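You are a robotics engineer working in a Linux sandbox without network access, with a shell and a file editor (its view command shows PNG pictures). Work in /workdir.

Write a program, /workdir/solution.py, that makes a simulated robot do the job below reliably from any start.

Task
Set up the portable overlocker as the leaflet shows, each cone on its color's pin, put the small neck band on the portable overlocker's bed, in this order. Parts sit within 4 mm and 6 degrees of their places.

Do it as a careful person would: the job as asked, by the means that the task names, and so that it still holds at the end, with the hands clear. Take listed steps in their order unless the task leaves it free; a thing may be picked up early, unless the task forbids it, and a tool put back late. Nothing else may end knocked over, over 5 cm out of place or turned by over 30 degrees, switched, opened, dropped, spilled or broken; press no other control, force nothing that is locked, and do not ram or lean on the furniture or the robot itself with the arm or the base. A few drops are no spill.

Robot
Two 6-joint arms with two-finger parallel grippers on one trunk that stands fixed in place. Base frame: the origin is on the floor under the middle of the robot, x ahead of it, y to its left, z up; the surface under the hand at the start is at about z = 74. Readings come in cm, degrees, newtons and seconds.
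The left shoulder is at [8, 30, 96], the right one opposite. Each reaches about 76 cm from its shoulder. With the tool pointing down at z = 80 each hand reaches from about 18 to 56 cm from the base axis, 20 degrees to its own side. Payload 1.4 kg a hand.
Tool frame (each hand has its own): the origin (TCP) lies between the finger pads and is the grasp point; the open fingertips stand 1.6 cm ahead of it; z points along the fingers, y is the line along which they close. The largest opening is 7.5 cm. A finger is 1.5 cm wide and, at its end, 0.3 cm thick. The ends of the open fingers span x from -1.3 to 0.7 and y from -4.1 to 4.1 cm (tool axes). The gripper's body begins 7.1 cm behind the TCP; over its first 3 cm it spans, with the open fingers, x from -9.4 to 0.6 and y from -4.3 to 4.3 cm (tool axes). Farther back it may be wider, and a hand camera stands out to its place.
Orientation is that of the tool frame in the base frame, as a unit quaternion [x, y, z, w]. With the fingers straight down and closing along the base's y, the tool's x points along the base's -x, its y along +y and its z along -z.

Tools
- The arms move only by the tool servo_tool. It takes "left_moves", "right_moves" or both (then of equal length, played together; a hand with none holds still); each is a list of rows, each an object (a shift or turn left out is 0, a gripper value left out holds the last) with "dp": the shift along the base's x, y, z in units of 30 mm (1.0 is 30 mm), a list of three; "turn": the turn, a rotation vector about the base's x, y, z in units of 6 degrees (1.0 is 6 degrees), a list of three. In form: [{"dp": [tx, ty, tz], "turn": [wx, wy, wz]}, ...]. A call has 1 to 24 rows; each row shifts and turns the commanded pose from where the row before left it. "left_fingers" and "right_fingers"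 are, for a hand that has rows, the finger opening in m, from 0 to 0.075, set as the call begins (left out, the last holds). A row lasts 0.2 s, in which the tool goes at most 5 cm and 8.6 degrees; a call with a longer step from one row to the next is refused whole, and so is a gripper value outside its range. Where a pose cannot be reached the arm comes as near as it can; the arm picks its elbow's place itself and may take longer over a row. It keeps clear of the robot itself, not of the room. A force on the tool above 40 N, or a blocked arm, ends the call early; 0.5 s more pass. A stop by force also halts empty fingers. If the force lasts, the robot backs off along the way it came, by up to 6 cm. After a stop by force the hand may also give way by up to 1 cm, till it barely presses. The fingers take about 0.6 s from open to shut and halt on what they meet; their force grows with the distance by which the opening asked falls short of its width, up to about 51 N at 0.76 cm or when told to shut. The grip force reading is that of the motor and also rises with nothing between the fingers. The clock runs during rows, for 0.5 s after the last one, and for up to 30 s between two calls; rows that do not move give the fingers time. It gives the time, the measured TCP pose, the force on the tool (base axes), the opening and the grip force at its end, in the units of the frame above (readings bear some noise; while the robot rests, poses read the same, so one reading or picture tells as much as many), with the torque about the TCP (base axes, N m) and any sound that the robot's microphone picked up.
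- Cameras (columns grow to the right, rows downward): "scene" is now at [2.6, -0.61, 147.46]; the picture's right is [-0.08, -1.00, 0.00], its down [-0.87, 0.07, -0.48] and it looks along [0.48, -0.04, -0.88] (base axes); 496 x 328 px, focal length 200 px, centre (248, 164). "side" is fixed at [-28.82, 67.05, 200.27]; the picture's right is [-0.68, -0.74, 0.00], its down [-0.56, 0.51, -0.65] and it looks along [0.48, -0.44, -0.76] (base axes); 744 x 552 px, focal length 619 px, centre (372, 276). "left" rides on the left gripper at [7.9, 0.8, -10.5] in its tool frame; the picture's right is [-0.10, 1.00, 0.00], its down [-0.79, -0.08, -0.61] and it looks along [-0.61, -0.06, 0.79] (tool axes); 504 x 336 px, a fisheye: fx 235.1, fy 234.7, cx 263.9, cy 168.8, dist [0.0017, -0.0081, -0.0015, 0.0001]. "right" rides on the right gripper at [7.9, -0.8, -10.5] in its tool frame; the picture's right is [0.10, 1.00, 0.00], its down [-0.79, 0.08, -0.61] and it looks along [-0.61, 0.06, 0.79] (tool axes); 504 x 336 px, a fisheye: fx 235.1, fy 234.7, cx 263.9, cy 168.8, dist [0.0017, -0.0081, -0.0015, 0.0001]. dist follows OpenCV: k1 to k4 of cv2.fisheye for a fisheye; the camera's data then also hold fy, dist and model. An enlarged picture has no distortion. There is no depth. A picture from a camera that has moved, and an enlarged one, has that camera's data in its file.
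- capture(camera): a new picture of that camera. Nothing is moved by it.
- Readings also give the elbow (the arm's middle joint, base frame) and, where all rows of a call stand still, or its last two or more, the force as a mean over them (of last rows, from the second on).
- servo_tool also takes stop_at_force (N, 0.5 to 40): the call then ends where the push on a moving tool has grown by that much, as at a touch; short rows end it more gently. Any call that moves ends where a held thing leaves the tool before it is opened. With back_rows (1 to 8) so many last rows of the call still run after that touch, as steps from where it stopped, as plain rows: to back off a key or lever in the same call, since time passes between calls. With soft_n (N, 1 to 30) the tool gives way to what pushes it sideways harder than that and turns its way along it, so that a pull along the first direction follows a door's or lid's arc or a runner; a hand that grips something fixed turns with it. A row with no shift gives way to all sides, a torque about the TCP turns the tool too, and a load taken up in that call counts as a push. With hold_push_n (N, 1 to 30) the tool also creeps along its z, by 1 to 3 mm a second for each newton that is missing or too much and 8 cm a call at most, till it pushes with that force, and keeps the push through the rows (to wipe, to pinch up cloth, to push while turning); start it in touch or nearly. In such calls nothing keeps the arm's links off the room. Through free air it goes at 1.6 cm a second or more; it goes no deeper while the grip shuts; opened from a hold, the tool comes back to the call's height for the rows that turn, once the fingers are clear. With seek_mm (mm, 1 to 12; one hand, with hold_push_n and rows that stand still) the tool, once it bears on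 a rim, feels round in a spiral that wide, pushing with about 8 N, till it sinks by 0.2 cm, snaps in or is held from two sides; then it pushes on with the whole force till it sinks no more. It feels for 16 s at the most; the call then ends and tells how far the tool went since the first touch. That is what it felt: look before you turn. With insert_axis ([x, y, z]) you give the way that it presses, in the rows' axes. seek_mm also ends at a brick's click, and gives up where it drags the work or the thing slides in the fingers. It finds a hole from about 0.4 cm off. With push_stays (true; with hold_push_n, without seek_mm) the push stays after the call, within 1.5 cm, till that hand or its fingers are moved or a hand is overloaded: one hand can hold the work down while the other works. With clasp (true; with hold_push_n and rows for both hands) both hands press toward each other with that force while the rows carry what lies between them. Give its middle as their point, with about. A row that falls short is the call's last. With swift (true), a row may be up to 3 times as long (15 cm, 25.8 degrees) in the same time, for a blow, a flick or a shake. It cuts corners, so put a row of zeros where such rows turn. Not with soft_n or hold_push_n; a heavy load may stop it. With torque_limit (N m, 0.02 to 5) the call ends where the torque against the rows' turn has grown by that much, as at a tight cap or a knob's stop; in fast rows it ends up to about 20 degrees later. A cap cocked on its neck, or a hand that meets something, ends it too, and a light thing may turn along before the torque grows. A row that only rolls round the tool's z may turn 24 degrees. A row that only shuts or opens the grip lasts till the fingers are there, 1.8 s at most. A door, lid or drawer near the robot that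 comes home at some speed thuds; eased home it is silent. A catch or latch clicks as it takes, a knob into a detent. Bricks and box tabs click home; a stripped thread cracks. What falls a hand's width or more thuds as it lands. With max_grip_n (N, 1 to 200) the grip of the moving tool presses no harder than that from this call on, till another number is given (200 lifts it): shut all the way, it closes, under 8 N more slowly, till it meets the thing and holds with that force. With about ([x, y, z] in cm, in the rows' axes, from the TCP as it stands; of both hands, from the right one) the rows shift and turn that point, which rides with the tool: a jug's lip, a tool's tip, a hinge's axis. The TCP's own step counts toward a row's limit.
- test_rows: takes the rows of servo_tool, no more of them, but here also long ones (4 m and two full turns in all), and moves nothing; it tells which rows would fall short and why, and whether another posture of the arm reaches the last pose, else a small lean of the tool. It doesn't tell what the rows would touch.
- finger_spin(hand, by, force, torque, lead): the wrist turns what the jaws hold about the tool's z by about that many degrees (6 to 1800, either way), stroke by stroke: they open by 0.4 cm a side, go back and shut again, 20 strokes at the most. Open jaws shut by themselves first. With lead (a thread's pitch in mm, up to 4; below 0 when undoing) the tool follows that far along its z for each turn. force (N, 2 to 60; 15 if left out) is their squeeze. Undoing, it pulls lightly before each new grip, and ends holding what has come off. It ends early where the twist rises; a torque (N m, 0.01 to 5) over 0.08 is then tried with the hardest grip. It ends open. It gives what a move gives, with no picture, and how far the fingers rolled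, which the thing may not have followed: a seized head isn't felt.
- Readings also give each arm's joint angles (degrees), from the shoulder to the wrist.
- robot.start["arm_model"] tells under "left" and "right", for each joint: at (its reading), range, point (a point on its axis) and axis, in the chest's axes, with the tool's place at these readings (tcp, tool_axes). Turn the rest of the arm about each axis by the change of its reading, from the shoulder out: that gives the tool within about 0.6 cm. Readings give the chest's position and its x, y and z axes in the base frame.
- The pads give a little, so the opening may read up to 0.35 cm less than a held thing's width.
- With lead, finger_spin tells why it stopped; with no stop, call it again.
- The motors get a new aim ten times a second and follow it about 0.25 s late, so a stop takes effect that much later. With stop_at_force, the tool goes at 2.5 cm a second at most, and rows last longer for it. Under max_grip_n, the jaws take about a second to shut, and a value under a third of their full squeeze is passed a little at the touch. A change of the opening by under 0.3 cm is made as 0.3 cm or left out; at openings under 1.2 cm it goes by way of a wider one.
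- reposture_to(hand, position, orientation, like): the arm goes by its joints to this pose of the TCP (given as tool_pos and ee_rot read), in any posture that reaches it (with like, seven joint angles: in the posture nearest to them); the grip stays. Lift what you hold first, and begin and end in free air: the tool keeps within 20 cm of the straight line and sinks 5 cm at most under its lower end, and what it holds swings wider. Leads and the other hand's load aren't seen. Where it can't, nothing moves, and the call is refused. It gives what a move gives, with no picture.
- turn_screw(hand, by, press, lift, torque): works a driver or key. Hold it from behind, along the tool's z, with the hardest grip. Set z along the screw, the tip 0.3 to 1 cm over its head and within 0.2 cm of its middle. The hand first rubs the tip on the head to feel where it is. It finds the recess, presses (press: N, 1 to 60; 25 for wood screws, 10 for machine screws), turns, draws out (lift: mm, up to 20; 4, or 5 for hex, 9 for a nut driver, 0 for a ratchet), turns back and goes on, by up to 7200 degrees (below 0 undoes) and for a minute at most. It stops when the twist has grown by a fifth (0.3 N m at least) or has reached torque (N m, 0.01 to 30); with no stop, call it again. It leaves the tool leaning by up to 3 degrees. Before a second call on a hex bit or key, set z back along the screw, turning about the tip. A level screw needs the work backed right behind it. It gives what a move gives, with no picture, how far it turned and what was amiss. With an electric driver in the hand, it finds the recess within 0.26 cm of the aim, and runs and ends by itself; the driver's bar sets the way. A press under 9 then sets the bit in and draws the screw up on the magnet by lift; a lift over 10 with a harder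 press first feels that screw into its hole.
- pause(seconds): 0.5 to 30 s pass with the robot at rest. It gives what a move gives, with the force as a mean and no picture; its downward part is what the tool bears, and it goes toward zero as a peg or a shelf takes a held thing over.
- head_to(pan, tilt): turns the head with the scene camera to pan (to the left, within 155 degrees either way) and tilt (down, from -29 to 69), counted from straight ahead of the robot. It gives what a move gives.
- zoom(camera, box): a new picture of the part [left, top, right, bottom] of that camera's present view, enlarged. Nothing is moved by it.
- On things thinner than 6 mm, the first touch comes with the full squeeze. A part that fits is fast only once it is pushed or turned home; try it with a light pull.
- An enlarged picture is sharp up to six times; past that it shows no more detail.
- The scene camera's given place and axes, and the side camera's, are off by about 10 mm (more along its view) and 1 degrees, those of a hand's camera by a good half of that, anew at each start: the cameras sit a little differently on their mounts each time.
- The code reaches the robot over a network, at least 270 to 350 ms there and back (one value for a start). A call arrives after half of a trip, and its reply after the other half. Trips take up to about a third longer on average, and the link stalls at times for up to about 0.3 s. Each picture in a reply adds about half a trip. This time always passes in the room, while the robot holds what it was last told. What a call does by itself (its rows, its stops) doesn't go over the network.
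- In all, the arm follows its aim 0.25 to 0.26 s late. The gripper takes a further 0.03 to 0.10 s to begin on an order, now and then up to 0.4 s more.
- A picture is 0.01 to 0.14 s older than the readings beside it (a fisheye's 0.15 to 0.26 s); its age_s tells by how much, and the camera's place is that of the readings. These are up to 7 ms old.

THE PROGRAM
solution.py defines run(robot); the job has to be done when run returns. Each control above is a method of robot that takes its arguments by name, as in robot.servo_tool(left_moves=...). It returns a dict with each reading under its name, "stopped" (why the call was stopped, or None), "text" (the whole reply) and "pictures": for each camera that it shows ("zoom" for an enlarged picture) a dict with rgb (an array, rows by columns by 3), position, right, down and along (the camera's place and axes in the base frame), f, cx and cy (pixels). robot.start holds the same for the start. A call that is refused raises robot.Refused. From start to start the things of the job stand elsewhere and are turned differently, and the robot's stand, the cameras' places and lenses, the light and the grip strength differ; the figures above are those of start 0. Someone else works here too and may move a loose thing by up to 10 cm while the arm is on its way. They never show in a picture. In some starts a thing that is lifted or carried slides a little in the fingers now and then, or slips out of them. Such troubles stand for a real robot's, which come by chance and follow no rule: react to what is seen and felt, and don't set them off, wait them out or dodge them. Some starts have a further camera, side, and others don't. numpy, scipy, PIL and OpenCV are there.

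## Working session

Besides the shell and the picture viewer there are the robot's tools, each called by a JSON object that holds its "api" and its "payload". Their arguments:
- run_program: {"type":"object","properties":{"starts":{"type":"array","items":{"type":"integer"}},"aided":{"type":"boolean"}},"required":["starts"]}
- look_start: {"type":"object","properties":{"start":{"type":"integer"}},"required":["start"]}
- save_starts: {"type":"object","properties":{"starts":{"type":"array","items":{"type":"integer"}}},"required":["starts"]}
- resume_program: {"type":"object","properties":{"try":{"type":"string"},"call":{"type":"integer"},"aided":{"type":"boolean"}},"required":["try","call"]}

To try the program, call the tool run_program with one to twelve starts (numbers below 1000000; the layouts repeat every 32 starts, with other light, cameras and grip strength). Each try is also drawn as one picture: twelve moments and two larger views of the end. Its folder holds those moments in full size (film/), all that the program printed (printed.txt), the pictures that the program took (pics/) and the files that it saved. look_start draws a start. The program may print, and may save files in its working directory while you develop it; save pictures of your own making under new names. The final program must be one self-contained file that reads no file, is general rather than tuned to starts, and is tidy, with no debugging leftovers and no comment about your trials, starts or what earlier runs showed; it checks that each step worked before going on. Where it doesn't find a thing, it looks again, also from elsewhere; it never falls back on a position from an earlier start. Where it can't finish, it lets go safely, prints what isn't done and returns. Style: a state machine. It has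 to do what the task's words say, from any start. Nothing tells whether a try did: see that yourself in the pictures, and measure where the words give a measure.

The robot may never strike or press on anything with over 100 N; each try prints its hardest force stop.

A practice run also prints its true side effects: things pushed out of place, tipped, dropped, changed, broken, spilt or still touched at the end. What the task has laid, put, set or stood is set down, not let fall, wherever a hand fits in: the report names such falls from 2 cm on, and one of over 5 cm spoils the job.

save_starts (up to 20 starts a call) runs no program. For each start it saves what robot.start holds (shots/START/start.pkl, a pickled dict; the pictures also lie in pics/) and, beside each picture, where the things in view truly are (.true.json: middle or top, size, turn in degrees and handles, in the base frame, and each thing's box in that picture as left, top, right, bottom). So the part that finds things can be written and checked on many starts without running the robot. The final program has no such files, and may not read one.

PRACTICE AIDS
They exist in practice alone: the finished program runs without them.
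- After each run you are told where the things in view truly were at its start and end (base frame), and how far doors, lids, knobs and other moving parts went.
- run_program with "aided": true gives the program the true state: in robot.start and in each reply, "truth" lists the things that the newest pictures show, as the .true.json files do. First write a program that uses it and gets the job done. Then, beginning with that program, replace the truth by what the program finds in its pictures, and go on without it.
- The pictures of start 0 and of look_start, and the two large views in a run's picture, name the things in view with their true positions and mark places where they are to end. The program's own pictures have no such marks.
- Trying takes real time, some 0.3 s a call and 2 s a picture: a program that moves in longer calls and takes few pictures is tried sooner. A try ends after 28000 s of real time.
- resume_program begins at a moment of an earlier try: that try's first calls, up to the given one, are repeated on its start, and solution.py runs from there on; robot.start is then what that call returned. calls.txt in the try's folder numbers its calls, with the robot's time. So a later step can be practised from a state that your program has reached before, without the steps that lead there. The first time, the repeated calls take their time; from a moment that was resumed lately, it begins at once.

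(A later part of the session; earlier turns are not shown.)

```bash
cd /workdir && cat src/d_models.py src/e_arm.py src/f_parts.py
```

```text
# --------------------------------------------------------------------------- the things of the job

# The overlocker's frame lies on the table under the tree's socket, with x along the row of pins.
PINS = {'blue': 12.2, 'green': 5.2, 'red': -5.2, 'yellow': -12.2}
PLATE_TOP, PIN_TOP, SOCKET_TOP, BASE_TOP, BED_TOP = 3.5, 11.0, 6.7, 2.2, 9.5
MACHINE_MIDDLE = np.array([0, -12, 5.0])


def machine_shapes():
    shapes = [
        Box((-16.07, 15.8), (-4.65, 3.88), (0, PLATE_TOP), 0.27, 'white'),
        Box((-16.08, 16.0), (-26.95, -4.78), (0.4, 2.4), 0.45, 'teal', 0.7, foot=0.5),
        Box((-10.23, 0.9), (-26.45, -7.23), (BASE_TOP, BED_TOP), 0.27, 'white', crease=0.3),
        Hull([(x, y, z) for x in (1, 15.8) for y, z in ((-16, 2), (-5, 2), (-5, 8), (-5.8, 10), (-8, 10.9), (-16, 10.9))]),
        Box((1.1, 15.7), (-26.6, -15.8), (BASE_TOP, BED_TOP), 0.3, 'white', 0.5, foot=0),
        Hull([(x, y, z) for x in (1, 16) for y, z in ((-26.6, 9), (-26, 11.2), (-24, 12.6), (-16, 12.6), (-16, 9))]),
        Box((4.1, 16.7), (-23.0, -15.8), (11, 25.55), 1.7, 'white', 0.3, foot=0),
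        Box((-3.72, 4.14), (-22.96, -16.05), (16.7, 25.54), 0.6, 'teal', foot=1),
        Box((-2.6, 0.3), (-23.4, -17.8), (BED_TOP, 10.6), weight=0),
        Box((-1.8, 0.3), (-21.3, -17.8), (BED_TOP, 16.7), weight=0),
        Box((5, 15), (-24.6, -23), (20.5, 23.5), weight=0),
        Box((16, 17.9), (-23, -16), (9, 16), weight=0),
        Box((3.82, 15.38), (-32.25, -26.6), (0.6, 2.2), 0.05, 'teal', foot=0.4, step=0.5),
        Mouth(9.6, -29.55, 2.21, (5.68, 2.6), 0.02, 0.4),
        Box((-1.09, 1.09), (-1.09, 1.09), (PLATE_TOP, SOCKET_TOP), 0, 'grey', crease=0.5, step=0.4, foot=1),
        rectangle((-0.55, 0.55), (-0.55, 0.55), SOCKET_TOP, 'dark', step=0.35)]
    for colour, x in PINS.items():
        shapes += [disc(x, 0, PLATE_TOP, 3.28, colour),
                   Lathe(x, 0, [(0.29, PLATE_TOP), (0.29, PIN_TOP - 0.2), (0.15, PIN_TOP)], colour, foot=0, step=0.8)]
    return shapes + [Lathe(-13.15, y, [(0.3, BASE_TOP), (0.3, 3.6)], 'metal', 0.5, foot=0) for y in (-23, -11)]


def cone_shapes(colour):
    return [Lathe(0, 0, [(2.6, 0.85), (2.84, 1.45), (2.03, 9.85), (1.75, 10.25)], colour, foot=0.5),
            Lathe(0, 0, [(1.17, 10.25), (1.17, 11.3)], 'white', foot=0, step=0.4),
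            Lathe(0, 0, [(2.35, 0), (2.35, 0.85)], 'white', 0.3),
            disc(0, 0, 11.3, 0.81, 'dark', count=14), Mouth(0, 0, -0.01, (0, 0), 1.97, facing=-1)]


def holder_shapes():
    return [Lathe(0, 0, [(2.38, 0), (2.38, 0.4)], 'grey', foot=0.5),
            Lathe(0, 0, [(1.85, 0.4), (1.25, 3.4)], 'grey', crease=0.5, foot=0),
            disc(0, 0, 3.4, 0.36, 'dark', count=10)]


def extension_shapes():
    return [Box((-9.6, 9.6), (-2.75, 2.75), (0, 7.3), 0.35, 'white', crease=0.3)]


def catcher_shapes():
    shell = Lathe(0, 0, [(0.56, 0), (0.56, 4)], 'grey', foot=0.5, core=(4.94, 1.69))
    shell.solid = False
    return [shell, Mouth(0, 0, 4.01, (4.94, 1.69), 0.31, 0.7), Box((-5.3, 5.3), (-2.1, 2.1), (0, 0.25), weight=0),
            *(Box((-5.2, 5.2), (2.0 * s, 2.25 * s), (0, 4), weight=0) for s in (1, -1)),
            *(Box((5.25 * s, 5.5 * s), (-1.95, 1.95), (0, 4), weight=0) for s in (1, -1))]


def tree_shapes():
    return [Lathe(0, 0, [(0.01, 0), (0.1, 0.3)], 'metal', step=0.15, core=(0.38, 0.38)),
            Box((-0.49, 0.49), (-0.49, 0.49), (0.3, 3.4), 0.05, 'metal', foot=0, step=0.25),
            Lathe(0, 0, [(0.45, 3.4), (0.45, 13.9)], 'metal', 0.5, foot=0),
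            Lathe(0, 0, [(0.74, 13.9), (0.74, 16.1)], 'grey', step=0.3),
            Lathe(0, 0, [(0.3, 16.1), (0.3, 27.4)], 'metal', 0.3, foot=0),
            Box((-13.2, 13.2), (-0.7, 0.7), (27.4, 28.4), 0.25, 'white', foot=1),
            Box((-12.7, 12.7), (-0.1, 0.1), (26.4, 27.4), weight=0)]


def block_shapes():
    """The block that the tree stands in at first, in the tree's frame."""
    return [Box((-2, 2), (-2, 2), (0, 3.2), weight=0)]


def band_shapes():
    return [Box((-8.2, 8.2), (-3.3, 3.3), (0, 0.22), 0, 'grey', foot=1)]


# --------------------------------------------------------------------------- the arms' build

# Joints: azimuth, shoulder, elbow, wrist pitch, wrist yaw, roll.
JOINT_LOW = np.array([-125, -85, 14, -88, -84, -118.0])
JOINT_HIGH = np.array([125, 112, 170, 88, 84, 118.0])
UPPER_ARM, FOREARM, FOREARM_OFFSET, WRIST_LINK = 26.4, 24.5, 6.0, 7.43
WRIST_TO_TCP = np.array([4.4, 0, 16.6])
POINTING_DOWN = np.diag([-1.0, 1, -1])
MAX_OPENING, FINGER_TIP = 7.5, 1.6


def about(axis, angles):
    """Rotation matrices about a coordinate axis (0, 1 or 2), one for each angle."""
    angles = np.radians(np.asarray(angles, float))
    a, b = (axis + 1) % 3, (axis + 2) % 3
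    result = np.zeros(angles.shape + (3, 3))
    result[..., axis, axis] = 1
    result[..., a, a] = result[..., b, b] = np.cos(angles)
    result[..., b, a], result[..., a, b] = np.sin(angles), -np.sin(angles)
    return result


def aimed(yaw, tilt):
    """The tool's axes when its fingers lean from straight down by tilt, toward the heading yaw."""
    return about(2, yaw) @ about(1, -tilt) @ POINTING_DOWN


def arm_base(side):
    return np.array([6.0, 30.0 * side, 96.0])


class Posture:
    """Where the links of an arm are, for each row of joint angles."""

    def __init__(self, side, joints):
        self.side, self.joints = side, np.atleast_2d(joints)
        azimuth, shoulder, elbow, pitch, yaw, roll = self.joints.T
        plane = about(2, azimuth)
        self.outward, self.hinge = plane[:, :, 0], plane[:, :, 1]
        self.shoulder = arm_base(side) + 2 * self.outward
        self.elbow = self.shoulder + UPPER_ARM * self.leaning(shoulder)
        self.forearm = self.elbow + FOREARM_OFFSET * self.leaning(shoulder + elbow - 90)
        self.pitch = self.forearm + FOREARM * self.leaning(shoulder + elbow)
        self.wrist = self.pitch + WRIST_LINK * self.leaning(shoulder + elbow + pitch)
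        pitched = plane @ about(1, shoulder + elbow + pitch - 180) @ POINTING_DOWN
        self.yaw_axis = pitched[:, :, 0]
        self.R = pitched @ about(0, yaw) @ about(2, roll)
        self.p = self.wrist + self.R @ WRIST_TO_TCP

    def leaning(self, angles):
        return np.sin(np.radians(angles))[:, None] * self.outward + np.cos(np.radians(angles))[:, None] * Z

    def turning(self, axes, centres):
        """The tool's twist per degree about these axes."""
        axes = np.broadcast_to(axes, self.p.shape)
        return np.c_[np.radians(np.cross(axes, self.p - centres)), axes]

    def error_modes(self):
        """Twists by which the true tool may differ from its reading, each at its usual size."""
        base, zero = arm_base(self.side), np.zeros_like(self.p)
        azimuth = np.radians(self.joints[:, :1])
        swivel, nod = self.turning(Z, base), self.turning(self.hinge, self.pitch)
        overhang = ((self.p - self.pitch) * self.outward).sum(1, keepdims=True) / 15
        modes = [0.3 * swivel, 0.15 * swivel * np.sin(azimuth), 0.15 * swivel * np.cos(azimuth),
                 0.35 * self.turning(self.hinge, self.shoulder), 0.4 * self.turning(self.hinge, self.elbow),
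                 2.1 * nod, 0.35 * nod * overhang,
                 1.4 * self.turning(self.yaw_axis, self.wrist), 2.3 * self.turning(self.R[:, :, 2], self.wrist),
                 0.15 * np.c_[zero, self.hinge * self.joints[:, 1:2] / 45]]
        for k, axis in enumerate(np.eye(3)):
            modes += [0.25 * np.c_[self.R[:, :, k], zero], 0.35 * np.c_[zero, self.R[:, :, k]],
                      0.9 * np.c_[zero + axis, zero], 0.5 * self.turning(axis, base), 0.35 * np.c_[zero, zero + axis]]
        modes += [size * np.tile(row, (len(zero), 1)) for size, row in zip(LOCAL_ERROR, np.eye(6))]
        return np.stack(modes, -1)

    def link_balls(self):
        """Centres of the balls that stand for the links; LINK_RADII has their sizes."""
        motor = -4.5 * self.yaw_axis
        return np.stack([a + share * (b - a) for a, b, shares in (
            (self.shoulder, self.elbow, (0.3, 0.53, 0.76, 1)), (self.forearm, self.pitch, (0, 0.2, 0.4, 0.6, 0.8, 1)),
            (self.pitch, self.wrist, (0.5, 1)), (self.pitch + motor, self.wrist + motor, (0.5, 1))) for share in shares], 1)


LINK_RADII = np.array([4.5, 4.5, 5.5, 6, 6, 4.5, 4, 4, 4, 5, 5, 4.2, 3.8, 3.8])
LOCAL_ERROR = np.array([0.1, 0.1, 0.1, 0.16, 0.16, 0.16])  # the last six modes, which hold only near one posture


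def joints_for(side, p, R):
    """Joint angles for each tool pose, and by how many degrees they keep within their ranges."""
    p, R = np.reshape(p, (-1, 3)), np.reshape(R, (-1, 3, 3))
    wrist = p - R @ WRIST_TO_TCP - arm_base(side)
    azimuth, radius = np.degrees(np.arctan2(wrist[:, 1], wrist[:, 0])), np.hypot(wrist[:, 0], wrist[:, 1])
    local = about(2, -azimuth) @ R
    lean = (np.degrees(np.arctan2(local[:, 0, 2], local[:, 2, 2])) + 60) % 360 - 60
    rest = POINTING_DOWN @ about(1, 180 - lean) @ local
    yaw = np.degrees(np.arctan2(-rest[:, 1, 2], rest[:, 2, 2]))
    roll = np.degrees(np.arctan2(-rest[:, 0, 1], rest[:, 0, 0]))
    out, up = radius - 2 - WRIST_LINK * np.sin(np.radians(lean)), wrist[:, 2] - WRIST_LINK * np.cos(np.radians(lean))
    lower = np.hypot(FOREARM, FOREARM_OFFSET)
    cosine = (out ** 2 + up ** 2 - UPPER_ARM ** 2 - lower ** 2) / (2 * UPPER_ARM * lower)
    bend = np.arccos(np.clip(cosine, -1, 1))
    shoulder = np.degrees(np.arctan2(out, up) - np.arctan2(lower * np.sin(bend), UPPER_ARM + lower * np.cos(bend)))
    elbow = np.degrees(bend + np.arctan2(FOREARM_OFFSET, FOREARM))
    joints = np.c_[azimuth, shoulder, elbow, lean - shoulder - elbow, yaw, roll]
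    room = np.minimum(joints - JOINT_LOW, JOINT_HIGH - joints)
    room[:, 2] = np.minimum(room[:, 2], 400 * (1 - cosine) - 6)
    return joints, np.minimum(room.min(1), 2 * (radius - 10))


def finger_section(z):
    """A finger's thickness and the x of its slanted edge, at this z of the tool frame."""
    levels = [-7, -5.8, -4.5, -1.3, FINGER_TIP]
    return np.interp(z, levels, [2.8, 2.7, 2.15, 0.81, 0.29]), np.interp(z, levels, [-8.8, -8.4, -6.3, -3.1, -0.45])


@lru_cache(maxsize=None)
def hand_balls(side, opening):
    """Rows of x, y, z and radius of the balls that stand for the gripper and its camera."""
    balls = []
    for z in (1.43, 0.9, 0.2, -0.6, -1.5, -2.5, -3.6, -4.8, -6.2):
        thickness, edge = finger_section(z)
        radius = thickness / 2
        count = int(np.ceil((0.6 - edge - thickness) / max(0.55, 0.9 * thickness))) + 1
        balls += [(x, sign * (opening / 2 + radius), z, radius)
                  for x in np.linspace(edge + radius, 0.6 - radius, count) for sign in (1, -1)]
    balls += [(finger_section(z)[1] + 0.3, sign * (opening / 2 + 0.3), z, 0.3)
              for z in np.arange(-7, -0.5, 0.7) for sign in (1, -1)]
    balls += [(x, y, -8.5, 1.7) for x in (-8, -5.6, -3.2, -0.8) for y in (-3, -1, 1, 3)]
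    balls += [(x, y, -7.7, 0.8) for x in (-8.8, 0) for y in (-3.7, -1.9, 0, 1.9, 3.7)]
    balls += [(-4.4, 0, -11.6, 3.6), (-4.4, 0, -14.2, 3.6), (-8.2, 0, -11.3, 2.4), (8.5, 0.8 * side, -11.3, 2.3)]
    balls += [(x, 0.09 * x * side, -9.5 - 0.2 * x, 1.0) for x in (0.5, 2, 3.5, 5)]
    return np.array(balls)


@lru_cache(maxsize=None)
def hand_shapes(opening):
    """The gripper, as it hides things from a camera."""
    hulls = [[(x, y, z) for x in (-9.4, 0.6) for y in (-4.5, 4.5) for z in (-6.3, -10)],
             [(x, y, z) for x in (-9.5, -1.2) for y in (-3.2, 3.2) for z in (-9, -17)]]
    for sign in (1, -1):
        for levels in ((FINGER_TIP, -1.3), (-1.3, -4.5), (-4.5, -5.8), (-5.8, -8.5)):
            hulls.append([(x, sign * (opening / 2 + y), z) for z in levels for thickness, edge in [finger_section(z)]
                          for x in (edge, 0.6) for y in (0, thickness)])
    return [Hull(corners, 0.15) for corners in hulls]


def finger_edges(opening):
    """The fingers' outline as their own camera sees it."""
    shapes = []
    for sign in (1, -1):
        def line(corners, outward, weight=1.0):
            return Wire([(x, sign * (opening / 2 + y), z) for x, y, z in corners], outward, 'dark', weight)
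        shapes += [line([(0.6, 0.3, 1.45), (0.6, 0.81, -1.3), (0.6, 2.15, -4.5)], sign * Y),
                   line([(-0.76, 0, 1.2), (-1.88, 0.02, 0), (-3.3, 0.12, -1.5), (-4.63, 0.2, -3)], -sign * Y),
                   line([(0.6, 0.1, FINGER_TIP), (0.6, 0.2, FINGER_TIP)], Z, 4.0)]
    return shapes


# --------------------------------------------------------------------------- how each thing is taken

class Grasp:
    """A tool pose in a part's frame; the fingers meet it at width and come with gap to spare on each side.

    Its cost counts always, its sway only when the part is seated with it.
    """

    def __init__(self, spot, R, width, cost, gap=1.0, finger_point=(-0.1, 0, 1.1), sway=0.0):
        self.pose = Pose(spot - R @ finger_point, R)
        self.width, self.cost, self.sway = width, cost, sway
        self.opening = min(width + 2 * gap, MAX_OPENING)

    def at(self, pose):
        """The same grasp as it truly came about."""
        other = copy(self)
        other.pose = pose
        return other


class Kind:
    """What all parts of one sort have in common.

    It is known by the shape that shows most of its colour; falls are the turns by which it may lie otherwise than upright.
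    A part with a stand cannot stand upright without it.
    """

    def __init__(self, shapes, turns, grasps, lift, squeeze, showy=0, falls=(), stand=None):
        self.body, self.grasps, self.lift, self.squeeze = Body(shapes), grasps, lift, squeeze
        self.round, self.stand = turns > 2, stand
        self.symmetries = about(2, np.arange(turns) * 360 / turns)
        low, high = self.body.bounds()
        self.middle, self.skin = (low + high) / 2, skin_points(self.body)
        self.showy, self.colour = shapes[showy], shapes[showy].colour
        self.rests = [Pose(-min(self.skin @ R[2]) * Z, R) for R in map(spin, [0 * Z, *falls])]

    def turnings(self, rest, step):
        """The distinct orientations of a rest, in steps about the vertical."""
        period = 360 if 1 < rest.tilt < 179 else step if self.round else 180
        return about(2, np.arange(0, period, step)) @ rest.R


def skin_points(body):
    """Points spread over the body's edges and sides."""
    eyes = 500 * np.array([X, Y, X + Y, X - Y, Z + 0.01 * X])
    points = np.vstack([s.outline(eye)[:, :3] for s in body.shapes if s.weight for eye in eyes])
    chosen, room = [], np.full(len(points), np.inf)
    while room.max() > 1.1:
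        chosen.append(points[room.argmax()])
        room = np.minimum(room, np.linalg.norm(points - chosen[-1], axis=1))
    return np.array(chosen)


def lean_cost(tilt, best):
    return ((tilt - best) / 60) ** 2


def holder_kind():
    grasps = [Grasp(1.45 * Z, aimed(0, tilt), 3.4, lean_cost(tilt, 15), 0.9) for tilt in range(-90, 91, 10)]
    return Kind(holder_shapes(), 36, grasps, 3.0, 15, 1, [110.6 * X, 180 * X])


def cone_kind(colour):
    grasps = [Grasp(height * Z, aimed(0, tilt), width, lean_cost(tilt, 25) + cost, 0.9)
              for height, width, cost in ((7.6, 4.5, 0), (5.2, 4.95, 0.5)) for tilt in range(-80, 91, 10)]
    return Kind(cone_shapes(colour), 36, grasps, 3.0, 20, falls=[95.5 * X])


def extension_kind():
    grasps = [Grasp((x, 0, 6.2), aimed(0, tilt), 5.5, lean_cost(tilt, 10) + abs(x) / 2, 0.9,
                    (0.6 if tilt >= 0 else -0.45, 0, FINGER_TIP))
              for x in (0, -2) for tilt in range(-40, 51, 10)]
    return Kind(extension_shapes(), 2, grasps, 3.0, 45)


def catcher_kind():
    grasps = [Grasp((x, y, 2.8), aimed(0, tilt), 0.25, lean_cost(tilt, 15) + abs(x) / 6, 0.7)
              for x in (0, -1.5, -3) for y in (-2.12, 2.12) for tilt in range(-40, 61, 10)]
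    grasps += [Grasp((x, y, 2.9), aimed(90, tilt), 0.25, lean_cost(tilt, 15) + 0.8 + abs(y) / 2, 0.7)
               for x in (-5.37, 5.37) for y in (0, -0.5) for tilt in range(-40, 51, 5)]
    return Kind(catcher_shapes(), 2, grasps, 3.0, 30)


def tree_kind():
    grasps = [Grasp((x, 0, 27.9), aimed(0, tilt), 1.4, lean_cost(tilt, 30) + abs(x) / 3, 1.1, (-0.3, 0, 0.8), 4.0)
              for x in (0, -2.6) for tilt in range(-40, 81, 10)]
    grasps += [Grasp(height * Z, aimed(yaw, tilt), width, lean_cost(tilt, 70) + cost, 1.0, (-0.4, 0, depth))
               for height, width, depth, cost in ((15.0, 1.45, 0.3, 0), (12.0, 0.9, 0.7, 0.5))
               for yaw in range(0, 180, 10) for tilt in (55, 62, 69, 76, 83, 90)]
    return Kind(tree_shapes(), 2, grasps, 5.5, 45, 5, stand=block_shapes())


def band_kind():
    grasps = [Grasp(0.35 * Z, aimed(0, tilt), 0.6, lean_cost(tilt, 5), 3.45, (0.2, 0, FINGER_TIP)) for tilt in range(-20, 31, 10)]
    return Kind(band_shapes(), 2, grasps, 6.0, 45)
```

```bash
cd /workdir && cat src/g_plan.py src/h_survey.py
```

```text
# --------------------------------------------------------------------------- planning

FAR = 3.0  # clearance beyond this counts for nothing


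class Reach:
    """One arm's geometry: its true tool pose is its reading plus error modes whose sizes are learnt on the way."""

    def __init__(self, side):
        self.side = side
        count = Posture(side, np.zeros(6)).error_modes().shape[-1]
        self.errors, self.doubt = np.zeros(count), np.eye(count)

    def true_poses(self, posture):
        twists = posture.error_modes() @ self.errors
        return posture.p + twists[:, :3], spins(twists[:, 3:]) @ posture.R

    def joints_to(self, p, R):
        """The joint readings at which the tool truly has these poses, and their room to their limits."""
        joints, room = joints_for(self.side, p, R)
        for _ in range(2):
            twists = Posture(self.side, joints).error_modes() @ self.errors
            joints, room = joints_for(self.side, p - twists[:, :3], spins(-twists[:, 3:]) @ R)
        return joints, room

    def balls(self, joints, opening, load=None):
        """Centres and radii of the links, the hand and the points of its load, for each row of joints."""
        posture = Posture(self.side, joints)
        p, R = self.true_poses(posture)
        hand = hand_balls(self.side, round(opening, 1))
        if load is not None:
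            hand = np.vstack([hand, np.c_[load, np.zeros(len(load))]])
        centres = p[:, None] + hand[:, :3] @ R.transpose(0, 2, 1)
        return np.concatenate([posture.link_balls(), centres], 1), np.r_[LINK_RADII, hand[:, 3]]

    def body(self, joints, opening):
        """The arm as an obstacle to the other one."""
        centres, radii = self.balls(joints, opening)
        chosen = radii > 0.35
        return Body([Balls(centres[0, chosen], radii[chosen] + 1.0)])

    def clearance(self, joints, opening, obstacles, load=None, part=None):
        """The least gap to the obstacles and the arm's own foot; a part may lie closer, between the fingers."""
        centres, radii = self.balls(joints, opening, load)
        posture = Posture(self.side, joints)
        points, sizes = centres.reshape(-1, 3), np.tile(radii, len(centres))
        distances = sizes + FAR
        for body in obstacles:
            body.limit(points, distances)
        if part is not None:
            own = sizes + FAR
            part.limit(points, own)
            distances = np.minimum(distances, own + np.where(sizes < 0.7, 0.5, 0))
        gaps = (distances - sizes).reshape(len(centres), -1).min(1)
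        foot = np.tile(arm_base(self.side), (len(centres), 1, 1))
        own = np.concatenate([foot, foot - 7 * Z, centres[:, :3]], 1)
        hand = np.arange(len(radii)) >= len(LINK_RADII) - 4
        apart = np.linalg.norm(centres[:, hand, None] - own[:, None], axis=-1) - radii[hand, None] - 6.0
        radius = ((posture.wrist - arm_base(self.side)) * posture.outward).sum(1)
        return np.min([gaps, apart.min((1, 2)), radius - 9], axis=0)


class Site:
    """A tool pose at a part, with the way by which the open hand comes or leaves."""

    def __init__(self, tool, way, cost):
        self.tool, self.way, self.cost = tool, way, cost


APPROACH = 7.0


def best_site(reach, kind, grasp, pose, rise, obstacles):
    """The best way to have the grasp on a part at this pose, such that it can rise by so much in the hand."""
    frames = pose.R @ kind.symmetries
    p, R = pose.p + frames @ grasp.pose.p, frames @ grasp.pose.R
    if joints_for(reach.side, p, R)[1].max() < -8:
        return None
    joints, room = reach.joints_to(p, R)
    raised, raised_room = reach.joints_to(p + rise * Z, R)
    room = np.minimum(room, raised_room)
    keep = np.flatnonzero(room > 1)
    if not len(keep):
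        return None
    part = kind.body.at(pose)
    gap = reach.clearance(joints[keep], grasp.opening, obstacles, part=part)
    keep, gap = keep[gap > 0.1], gap[gap > 0.1]
    if not len(keep):
        return None
    p, R, joints, raised, room = p[keep], R[keep], joints[keep], raised[keep], room[keep]
    for share in (0.3, 0.65, 1.0):
        gap = np.minimum(gap, reach.clearance(joints + share * (raised - joints), grasp.width, obstacles) - 0.2 * share)
    best = None
    for way in (-R[:, :, 2], unit(Z - R[:, :, 2]), np.tile(Z, (len(p), 1))):
        away, away_room = reach.joints_to(p + APPROACH * way, R)
        least = gap
        for share in (0.15, 0.35, 0.65, 1.0):
            along = reach.joints_to(p + share * APPROACH * way, R)[0]
            least = np.minimum(least, reach.clearance(along, grasp.opening, obstacles, part=part) - 0.3 * share)
        slack = np.minimum(room, away_room)
        cost = (3 * ramp(least, 1.3, 0.1) ** 2 + 0.3 * ramp(least, FAR, 0) + 2 * ramp(slack, 14, 1) ** 2
                + 0.6 * (joints[:, 4] / 80) ** 2 + 0.3 * (joints[:, 5] / 110) ** 2)
        cost[(least < 0.1) | (slack < 1)] = np.inf
        k = cost.argmin()
        if cost[k] < (best.cost if best else np.inf):
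            best = Site(Pose(p[k], R[k]), APPROACH * way[k], cost[k])
    return best


class Hold:
    """An arm's grasp on a part at one site; without a site the part is in the hand already."""

    def __init__(self, arm, grasp, site, cost):
        self.arm, self.grasp, self.site, self.cost = arm, grasp, site, cost

    def body(self):
        """The arm as it stands at the site."""
        joints = self.arm.joints_to(self.site.tool.p[None], self.site.tool.R[None])[0]
        return self.arm.body(joints, self.grasp.opening)


class Leg:
    """What is done in one grasp: the part is taken by the pick and brought to the target, at the place.

    The target is its seat, a spot on the table, or a pose in the air where the taker takes it over.
    """

    def __init__(self, pick, target, place, cost, final=False, taker=None):
        self.arm, self.grasp, self.pick = pick.arm, pick.grasp, pick.site
        self.target, self.place, self.cost, self.final, self.taker = target, place, cost, final, taker


class Planner:
    """Plans how a part gets from where it is to its seat, over which it needs room to rise."""

    def __init__(self, arms, kind, start, goal, rise, obstacles, held=None):
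        self.arms, self.kind, self.obstacles, self.held = arms, kind, obstacles, held
        self.start, self.goal, self.rise = start, goal, rise
        self.options = [(arm, grasp) for grasp in sorted(kind.grasps, key=lambda g: g.cost) for arm in arms]
        self.pick, self.place = lru_cache(None)(self.pick), lru_cache(None)(self.place)

    def hold(self, arm, grasp, pose, rise, cost, others=()):
        site = best_site(arm, self.kind, grasp, pose, rise, [*self.obstacles, *others])
        return site and Hold(arm, grasp, site, cost + site.cost)

    def pick(self, arm, grasp):
        return self.held or self.hold(arm, grasp, self.start, self.kind.lift, grasp.cost)

    def place(self, arm, grasp):
        return self.hold(arm, grasp, self.goal, self.rise, grasp.sway)

    def direct(self):
        best = None
        for arm, grasp in [(self.held.arm, self.held.grasp)] if self.held else self.options:
            bound = best.cost if best else np.inf
            pick = grasp.cost + grasp.sway < bound and self.pick(arm, grasp)
            place = pick and pick.cost + grasp.sway < bound and self.place(arm, grasp)
            if place and pick.cost + place.cost < bound:
                best = Leg(pick, self.goal, place.site, pick.cost + place.cost, final=True)
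        return best

    def few(self, find, extra):
        """The cheapest few holds of each arm at each width, with grasps that differ."""
        chosen = []
        for hold in sorted(filter(None, (find(*option) for option in self.options)), key=lambda h: h.cost + extra(h)):
            own = [h.grasp.pose for h in chosen if h.arm is hold.arm and h.grasp.width == hold.grasp.width]
            if len(own) < 5 and all(norm(hold.grasp.pose.twist_to(pose) * [6, 6, 6, 1, 1, 1]) > 17 for pose in own):
                chosen.append(Hold(hold.arm, hold.grasp, hold.site, hold.cost + extra(hold)))
        return chosen

    def cheapest(self, holds, pose, rise, bound, others=()):
        """The best of these holds that also serves at the pose, and how it does, if cheaper than bound."""
        best = None
        for hold in holds:
            there = hold.cost < bound and self.hold(hold.arm, hold.grasp, pose, rise, hold.cost, others)
            if there and there.cost < bound:
                best, bound = (hold, there), there.cost
        return best or (None, None)

    def detour(self, stops, aloft, bound):
        """The first leg of the best plan with a change of grasp at one of the stops, if cheaper than bound."""
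        picks = [self.held] if self.held else self.few(self.pick, lambda hold: 0)
        places = self.few(self.place, lambda hold: hold.grasp.cost)
        best, rise = None, 0.0 if aloft else self.kind.lift
        for stop, taker in product(stops, self.arms):
            takes = [hold for hold in places if hold.arm is taker]
            gives = [hold for hold in picks if not (aloft and hold.arm is taker)]
            if not takes or not gives:
                continue
            pick, down = self.cheapest(gives, stop, rise, bound - takes[0].cost)
            up = down and self.cheapest(takes, stop, rise, bound - down.cost, [down.body()] if aloft else [])[1]
            if up and aloft:
                down = self.hold(pick.arm, pick.grasp, stop, rise, pick.cost, [up.body()])
            if up and down and down.cost + up.cost < bound:
                bound = down.cost + up.cost
                best = Leg(pick, stop, down.site, bound + DETOUR_COST, taker=up if aloft else None)
        return best

    def plan(self, table_stops, air_stops):
        best = self.direct()
        for stops, aloft in ((table_stops, False), (air_stops, True)):
            if not best or best.cost > 4.5 + 3 * (not best.final):
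                best = self.detour(stops, aloft, best.cost - DETOUR_COST if best else np.inf) or best
        return best


DETOUR_COST = 1.0
JOINT_TRAVEL = np.array([0.7, 0.7, 0.6, 0.4, 0.3, 0.2])  # roughly the hand's way in cm per degree
PATH_MARGIN = 2.0


def travel(a, b):
    return np.linalg.norm((a - b) * JOINT_TRAVEL, axis=-1)


class Course:
    """The search for joint waypoints from start to goal that keep clear of the obstacles."""

    def __init__(self, reach, start, goal, opening, obstacles, load):
        self.side, self.ends, self.margin = reach.side, np.array([start, goal]), PATH_MARGIN
        self.clearance = lambda joints: reach.clearance(joints, opening, obstacles, load)
        self.end_gaps = self.clearance(self.ends)

    def free_share(self, a, b):
        """How much of the way from a to b is clear; near the ends less room has to do."""
        count = int(travel(a, b)) + 1
        joints = a + np.outer(np.arange(1, count + 1) / count, b - a)
        needed = (self.end_gaps + 0.12 * travel(joints[:, None], self.ends)).min(1) - 0.15
        blocked = self.clearance(joints) < np.minimum(needed, self.margin)
        return blocked.argmax() / count if blocked.any() else 1.0

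    def passable(self, a, b):
        return self.free_share(a, b) == 1

    def arches(self):
        """Ways that go up, across and down, the shortest first."""
        ends, paths = Posture(self.side, self.ends), []
        for rise, back, level in product((4, 8, 13, 19, 26, 34), (0, 8), (0, 1)):
            heights = rise + level * (ends.p[:, 2].max() - ends.p[:, 2])
            shifts = np.outer(heights, Z) - back * ends.outward
            (low, low_room), (high, room) = (joints_for(self.side, ends.p + k * shifts, ends.R) for k in (0.4, 1))
            if min(*low_room, *room) > 3:
                paths.append(np.array([self.ends[0], low[0], high[0], high[1], low[1], self.ends[1]]))
        return sorted(paths, key=lambda path: travel(path[1:], path[:-1]).sum())

    def grown(self, generator, tries):
        """A way where two random trees from the ends meet, or None."""
        wide = np.array([35, 45, 45, 50, 35, 30])
        low, high = np.maximum(self.ends.min(0) - wide, JOINT_LOW + 4), np.minimum(self.ends.max(0) + wide, JOINT_HIGH - 4)
        low[2] = max(low[2], 32)
        trees = [[[end]] for end in self.ends]
        for turn in range(tries):
            target, joined = generator.uniform(low, high), []
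            for tree in trees[::1 if turn % 2 else -1]:
                branch = tree[travel(np.array([path[-1] for path in tree]), target).argmin()]
                share = self.free_share(branch[-1], target)
                target = branch[-1] + (1 if share == 1 else 0.7 * share) * (target - branch[-1])
                if travel(branch[-1], target) < 1 and share < 1:
                    break
                tree.append(branch + [target])
                joined.append(share == 1)
            if joined[1:] == [True]:
                return trees[0][-1] + trees[1][-1][-2::-1]
        return None

    def shortened(self, path, generator, tries):
        path = list(path)
        for _ in range(tries):
            if len(path) > 2:
                i, j = np.sort(generator.choice(len(path) - 1, 2, replace=False))
                a, b = (path[k] + np.clip(generator.uniform(-0.5, 1.5), 0, 1) * (path[k + 1] - path[k]) for k in (i, j))
                if self.passable(a, b):
                    path = path[:i + 1] + [a, b] + path[j + 1:]
                    path = path[:1] + [q for p, q in zip(path, path[1:]) if travel(p, q) > 1e-6]
        return path

    def find(self):
        for path in [self.ends, *self.arches()]:
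            if all(self.passable(path[k], path[k + 1]) for k in np.argsort(-travel(path[1:], path[:-1]))):
                return list(path)
        generator = np.random.default_rng(0)
        for self.margin in (PATH_MARGIN, PATH_MARGIN / 2):
            path = self.grown(generator, 700)
            if path is not None:
                return self.shortened(path, generator, 40)
        return None


# --------------------------------------------------------------------------- finding things in the scene camera's view

TABLE_TOP, BOARD = 74.0, 0.8


def peaks(share, radius, count):
    """Pixels at the middles of the thickest patches, a radius apart."""
    heap = cv2.GaussianBlur(share[::2, ::2].astype(np.float32), (0, 0), radius / 5)
    floor, found = max(0.3 * heap.max(), 0.02), []
    while len(found) < count and heap.max() > floor:
        spot = cv2.minMaxLoc(heap)[3]
        found.append(2 * np.array(spot))
        cv2.circle(heap, spot, radius // 2, 0, -1)
    return found


def patches(mask, least):
    """The pixels of each connected patch of at least this size, the largest first."""
    _, labels, stats, _ = cv2.connectedComponentsWithStats(mask.astype(np.uint8))
    areas = stats[1:, cv2.CC_STAT_AREA]
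    return [np.argwhere(labels == k + 1)[:, ::-1] for k in np.argsort(-areas) if areas[k] >= least]


def grown(mask, radius):
    return cv2.distanceTransform(1 - mask.astype(np.uint8), cv2.DIST_L2, 3) <= radius


def opened(mask, radius):
    """The part of the mask that is at least twice the radius wide."""
    return grown(~grown(~mask, radius), radius)


def closed(mask, radius):
    return ~opened(~mask, radius)


def table_in(picture):
    """The table top's ranges in x and y."""
    wood = opened((picture.colour('wood') > 0.5) & (picture.value > 0.3), 3)
    x, y, _ = picture.on_level(patches(wood, 0)[0], TABLE_TOP).T
    near, far = np.percentile(x[np.abs(y) < 30], [0.5, 99.7])
    return np.array([(near, far), np.percentile(y[np.abs(x - far + 8) < 6], [0.3, 99.7])])


def over_table(picture, table, height=0.0):
    """A mask of the pixels that show what lies over the table at this height."""
    rows, columns = picture.free.shape
    spots = picture.on_level(np.dstack(np.meshgrid(np.arange(1, columns, 3), np.arange(1, rows, 3))), TABLE_TOP + height)
    inside = ((spots[..., :2] > table[:, 0]) & (spots[..., :2] < table[:, 1])).all(2)
    return cv2.resize(inside.astype(np.uint8), (columns, rows), interpolation=cv2.INTER_NEAREST) > 0


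def likely_poses(picture, body, guesses, span, turn, others):
    """Scores and poses, the best first: each guess slid and turned until its colours fill its outline."""
    slides = np.linspace(-span, span, 11)
    twists = np.array([(x, y, 0, 0, 0, w) for x in slides for y in slides for w in {-turn, 0, turn}])
    results = []
    for guess in guesses:
        pivot = guess(np.mean(body.bounds(), 0))
        edges = Edges(picture, body.at(guess), others, pivot)
        if len(edges) > 10:
            width = np.clip(0.2 * span * np.median(np.linalg.norm(edges.motion_across[:, :2], axis=1)), 2, 7)
            scores = edges.contrast(twists, width) / (edges.weights[~edges.crease].sum() + 8)
            results.append((scores.max(), guess.moved(twists[scores.argmax()], pivot)))
    return sorted(results, key=lambda result: -result[0])


def find_machine(picture, machine):
    """The machine's fit, searched round the teal patches."""
    head = np.array([0.2, -19.5, 24])
    spots = picture.on_level(peaks(picture.colour('teal'), 60, 3), TABLE_TOP + head[2])
    guesses = [upright(spot, yaw) @ Pose(-head) for spot in spots for yaw in range(0, 360, 12)]
    fits = []
    for _, pose in likely_poses(picture, machine, guesses, 4.0, 4, [])[:4]:
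        fits.append(fit_pose(machine.at(pose), [picture], spread(1.5, (1.2, 1.2, 3)), pivot=pose(MACHINE_MIDDLE)))
    return max(fits, key=lambda fit: fit.quality, default=None)


def likeness(picture, kind, fit, others):
    """How well a fitted part agrees with the picture: by its edges, and by its colour within."""
    inside = picture.silhouette(Body([Hull(kind.showy.pieces[0])], fit.pose))
    pixels = np.argwhere(inside)[:, ::-1][::7]
    if len(pixels) < 5:
        return 0.0
    centre = fit.pose((kind.showy.low + kind.showy.high) / 2)
    points = picture.pose.p + picture.rays(pixels) * norm(centre - picture.pose.p)
    seen = ~np.any([body.hides(points, picture.pose.p) for body in [*others, *picture.blockers]], axis=0)
    fill = picture.colour(kind.colour)[pixels[seen, 1], pixels[seen, 0]].sum() / (seen.sum() + 0.1 * len(seen))
    return fit.quality * float(ramp(fill, 0.15, 0.6))


def resting_doubt(kind, pose, shift, turn, tilt):
    """The covariance of a part that lies on the table or a board."""
    doubt = spread((shift, shift, 0.4), (tilt, tilt, turn))
    flat = turned(np.diag([1, 1, 1, 1, 1, 0.01 if kind.round else 1]), pose.R)
    return flat @ doubt @ flat


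def sight(picture, kind, pose, others, shift=0.5):
    """The likeness and pose of a part that is expected near this pose."""
    tilt = 5 if kind.round else 1
    fit = fit_pose(kind.body.at(pose), [picture], resting_doubt(kind, pose, shift, 4, tilt), others, pose(kind.middle))
    return likeness(picture, kind, fit, others) * (1.0 if pose.tilt < 45 else 0.85 ** (len(kind.rests) - 1)), fit.pose


def sightings(picture, kind, table, open_area, others, count):
    """Likenesses and poses, the best first, of where parts of this kind may lie in the open area."""
    mark = (kind.showy.low + kind.showy.high) / 2
    sizes = np.sort(kind.showy.high - kind.showy.low)
    scale = picture.f[0] / (picture.pose.p[2] - TABLE_TOP - mark[2])
    share = picture.colour(kind.colour)
    share = share * (open_area & ~opened(closed(share * open_area > 0.3, 6), 0.65 * scale * norm(sizes[:2])))
    guesses = []
    for rest in kind.rests:
        height = BOARD / 2 + rest(mark)[2]
        for spot in peaks(share * over_table(picture, table, height), int(np.clip(4 * sizes[2], 24, 45)), 20):
            guesses += [Pose(picture.on_level(spot, TABLE_TOP + height) - R @ mark, R) for R in kind.turnings(rest, 15)]
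    found = []
    for _, pose in likely_poses(picture, kind.body, guesses, np.clip(0.3 * sizes[2], 1.5, 3.5), 5, others):
        near = [(score, other) for score, other in found if norm(pose(mark) - other(mark)) < 2]
        if not any(score > 0.75 or angle_between(pose.R[:, 2], other.R[:, 2]) < 60 for score, other in near):
            found.append(sight(picture, kind, pose, others))
        if len(found) >= 4 + 5 * count or sum(score > 0.75 for score, _ in found) >= count:
            break
    return sorted(found, key=lambda result: -result[0])


def heap_over(picture, pixels, slope):
    """A hull for an unknown thing that fills these pixels and rises from its near foot at this slope."""
    eye = picture.pose.p
    edge = cv2.convexHull(pixels)[:, 0]
    edge = np.vstack([a + np.outer(midpoints(int(norm(b - a)) + 1), b - a) for a, b in zip(edge, np.roll(edge, -1, 0))])
    feet = picture.on_level(edge, TABLE_TOP)
    bearing, radius = np.arctan2(*(feet - eye).T[1::-1]), np.hypot(*(feet - eye).T[:2])
    nearest = np.where(np.abs(bearing[:, None] - bearing) < 0.01, radius, np.inf).min(1)
    share = slope * (radius - nearest) / (eye[2] - TABLE_TOP + slope * radius)
    return Body([Hull(np.vstack([feet[::12] - Z, (feet + share[:, None] * (eye - feet))[::12]]))])


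def clutter_in(picture, table, open_area):
    """The pixels of each thing on the table that is neither wood nor a known part."""
    inner = table + [1.5, -1.5]
    backdrop = Body([Box(inner[0, 1] + np.array([-1, 0]), inner[1], (TABLE_TOP, TABLE_TOP + 32))])
    behind = picture.silhouette(backdrop) & (picture.value > 0.5)
    area, glare = open_area & (over_table(picture, inner) | behind), picture.rgb.max(2) >= CLIPPED
    odd = (picture.colour('wood') < 0.3) & ~glare & area
    odd |= closed(odd, 14) & glare & area
    within = over_table(picture, inner + [[6, 0], [0, 0]])
    return [pixels for pixels in patches(opened(closed(opened(odd, 1), 5), 7), 900) if within[tuple(pixels.T[::-1])].sum() > 300]


def bare_spots(picture, table, open_area):
    """Points of the table top, a centimetre apart, and how far each is from anything but bare table."""
    red, green, _ = cv2.split(cv2.GaussianBlur(picture.image, (0, 0), 2) + 1)
    wood = (picture.colour('wood', 2) > 0.5) & open_area
    bare = wood & (green / red > np.median((green / red)[wood & over_table(picture, table)]) - 0.055)
    x, y = np.meshgrid(np.arange(*table[0]), np.arange(*table[1]))
    points = np.dstack([x, y, 0 * x + TABLE_TOP])
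    free = np.pad(Picture.sample(bare.astype(np.uint8), picture.project(points)), 1)
    return points.reshape(-1, 3), cv2.distanceTransform(free, cv2.DIST_L2, 3)[1:-1, 1:-1].ravel()
```

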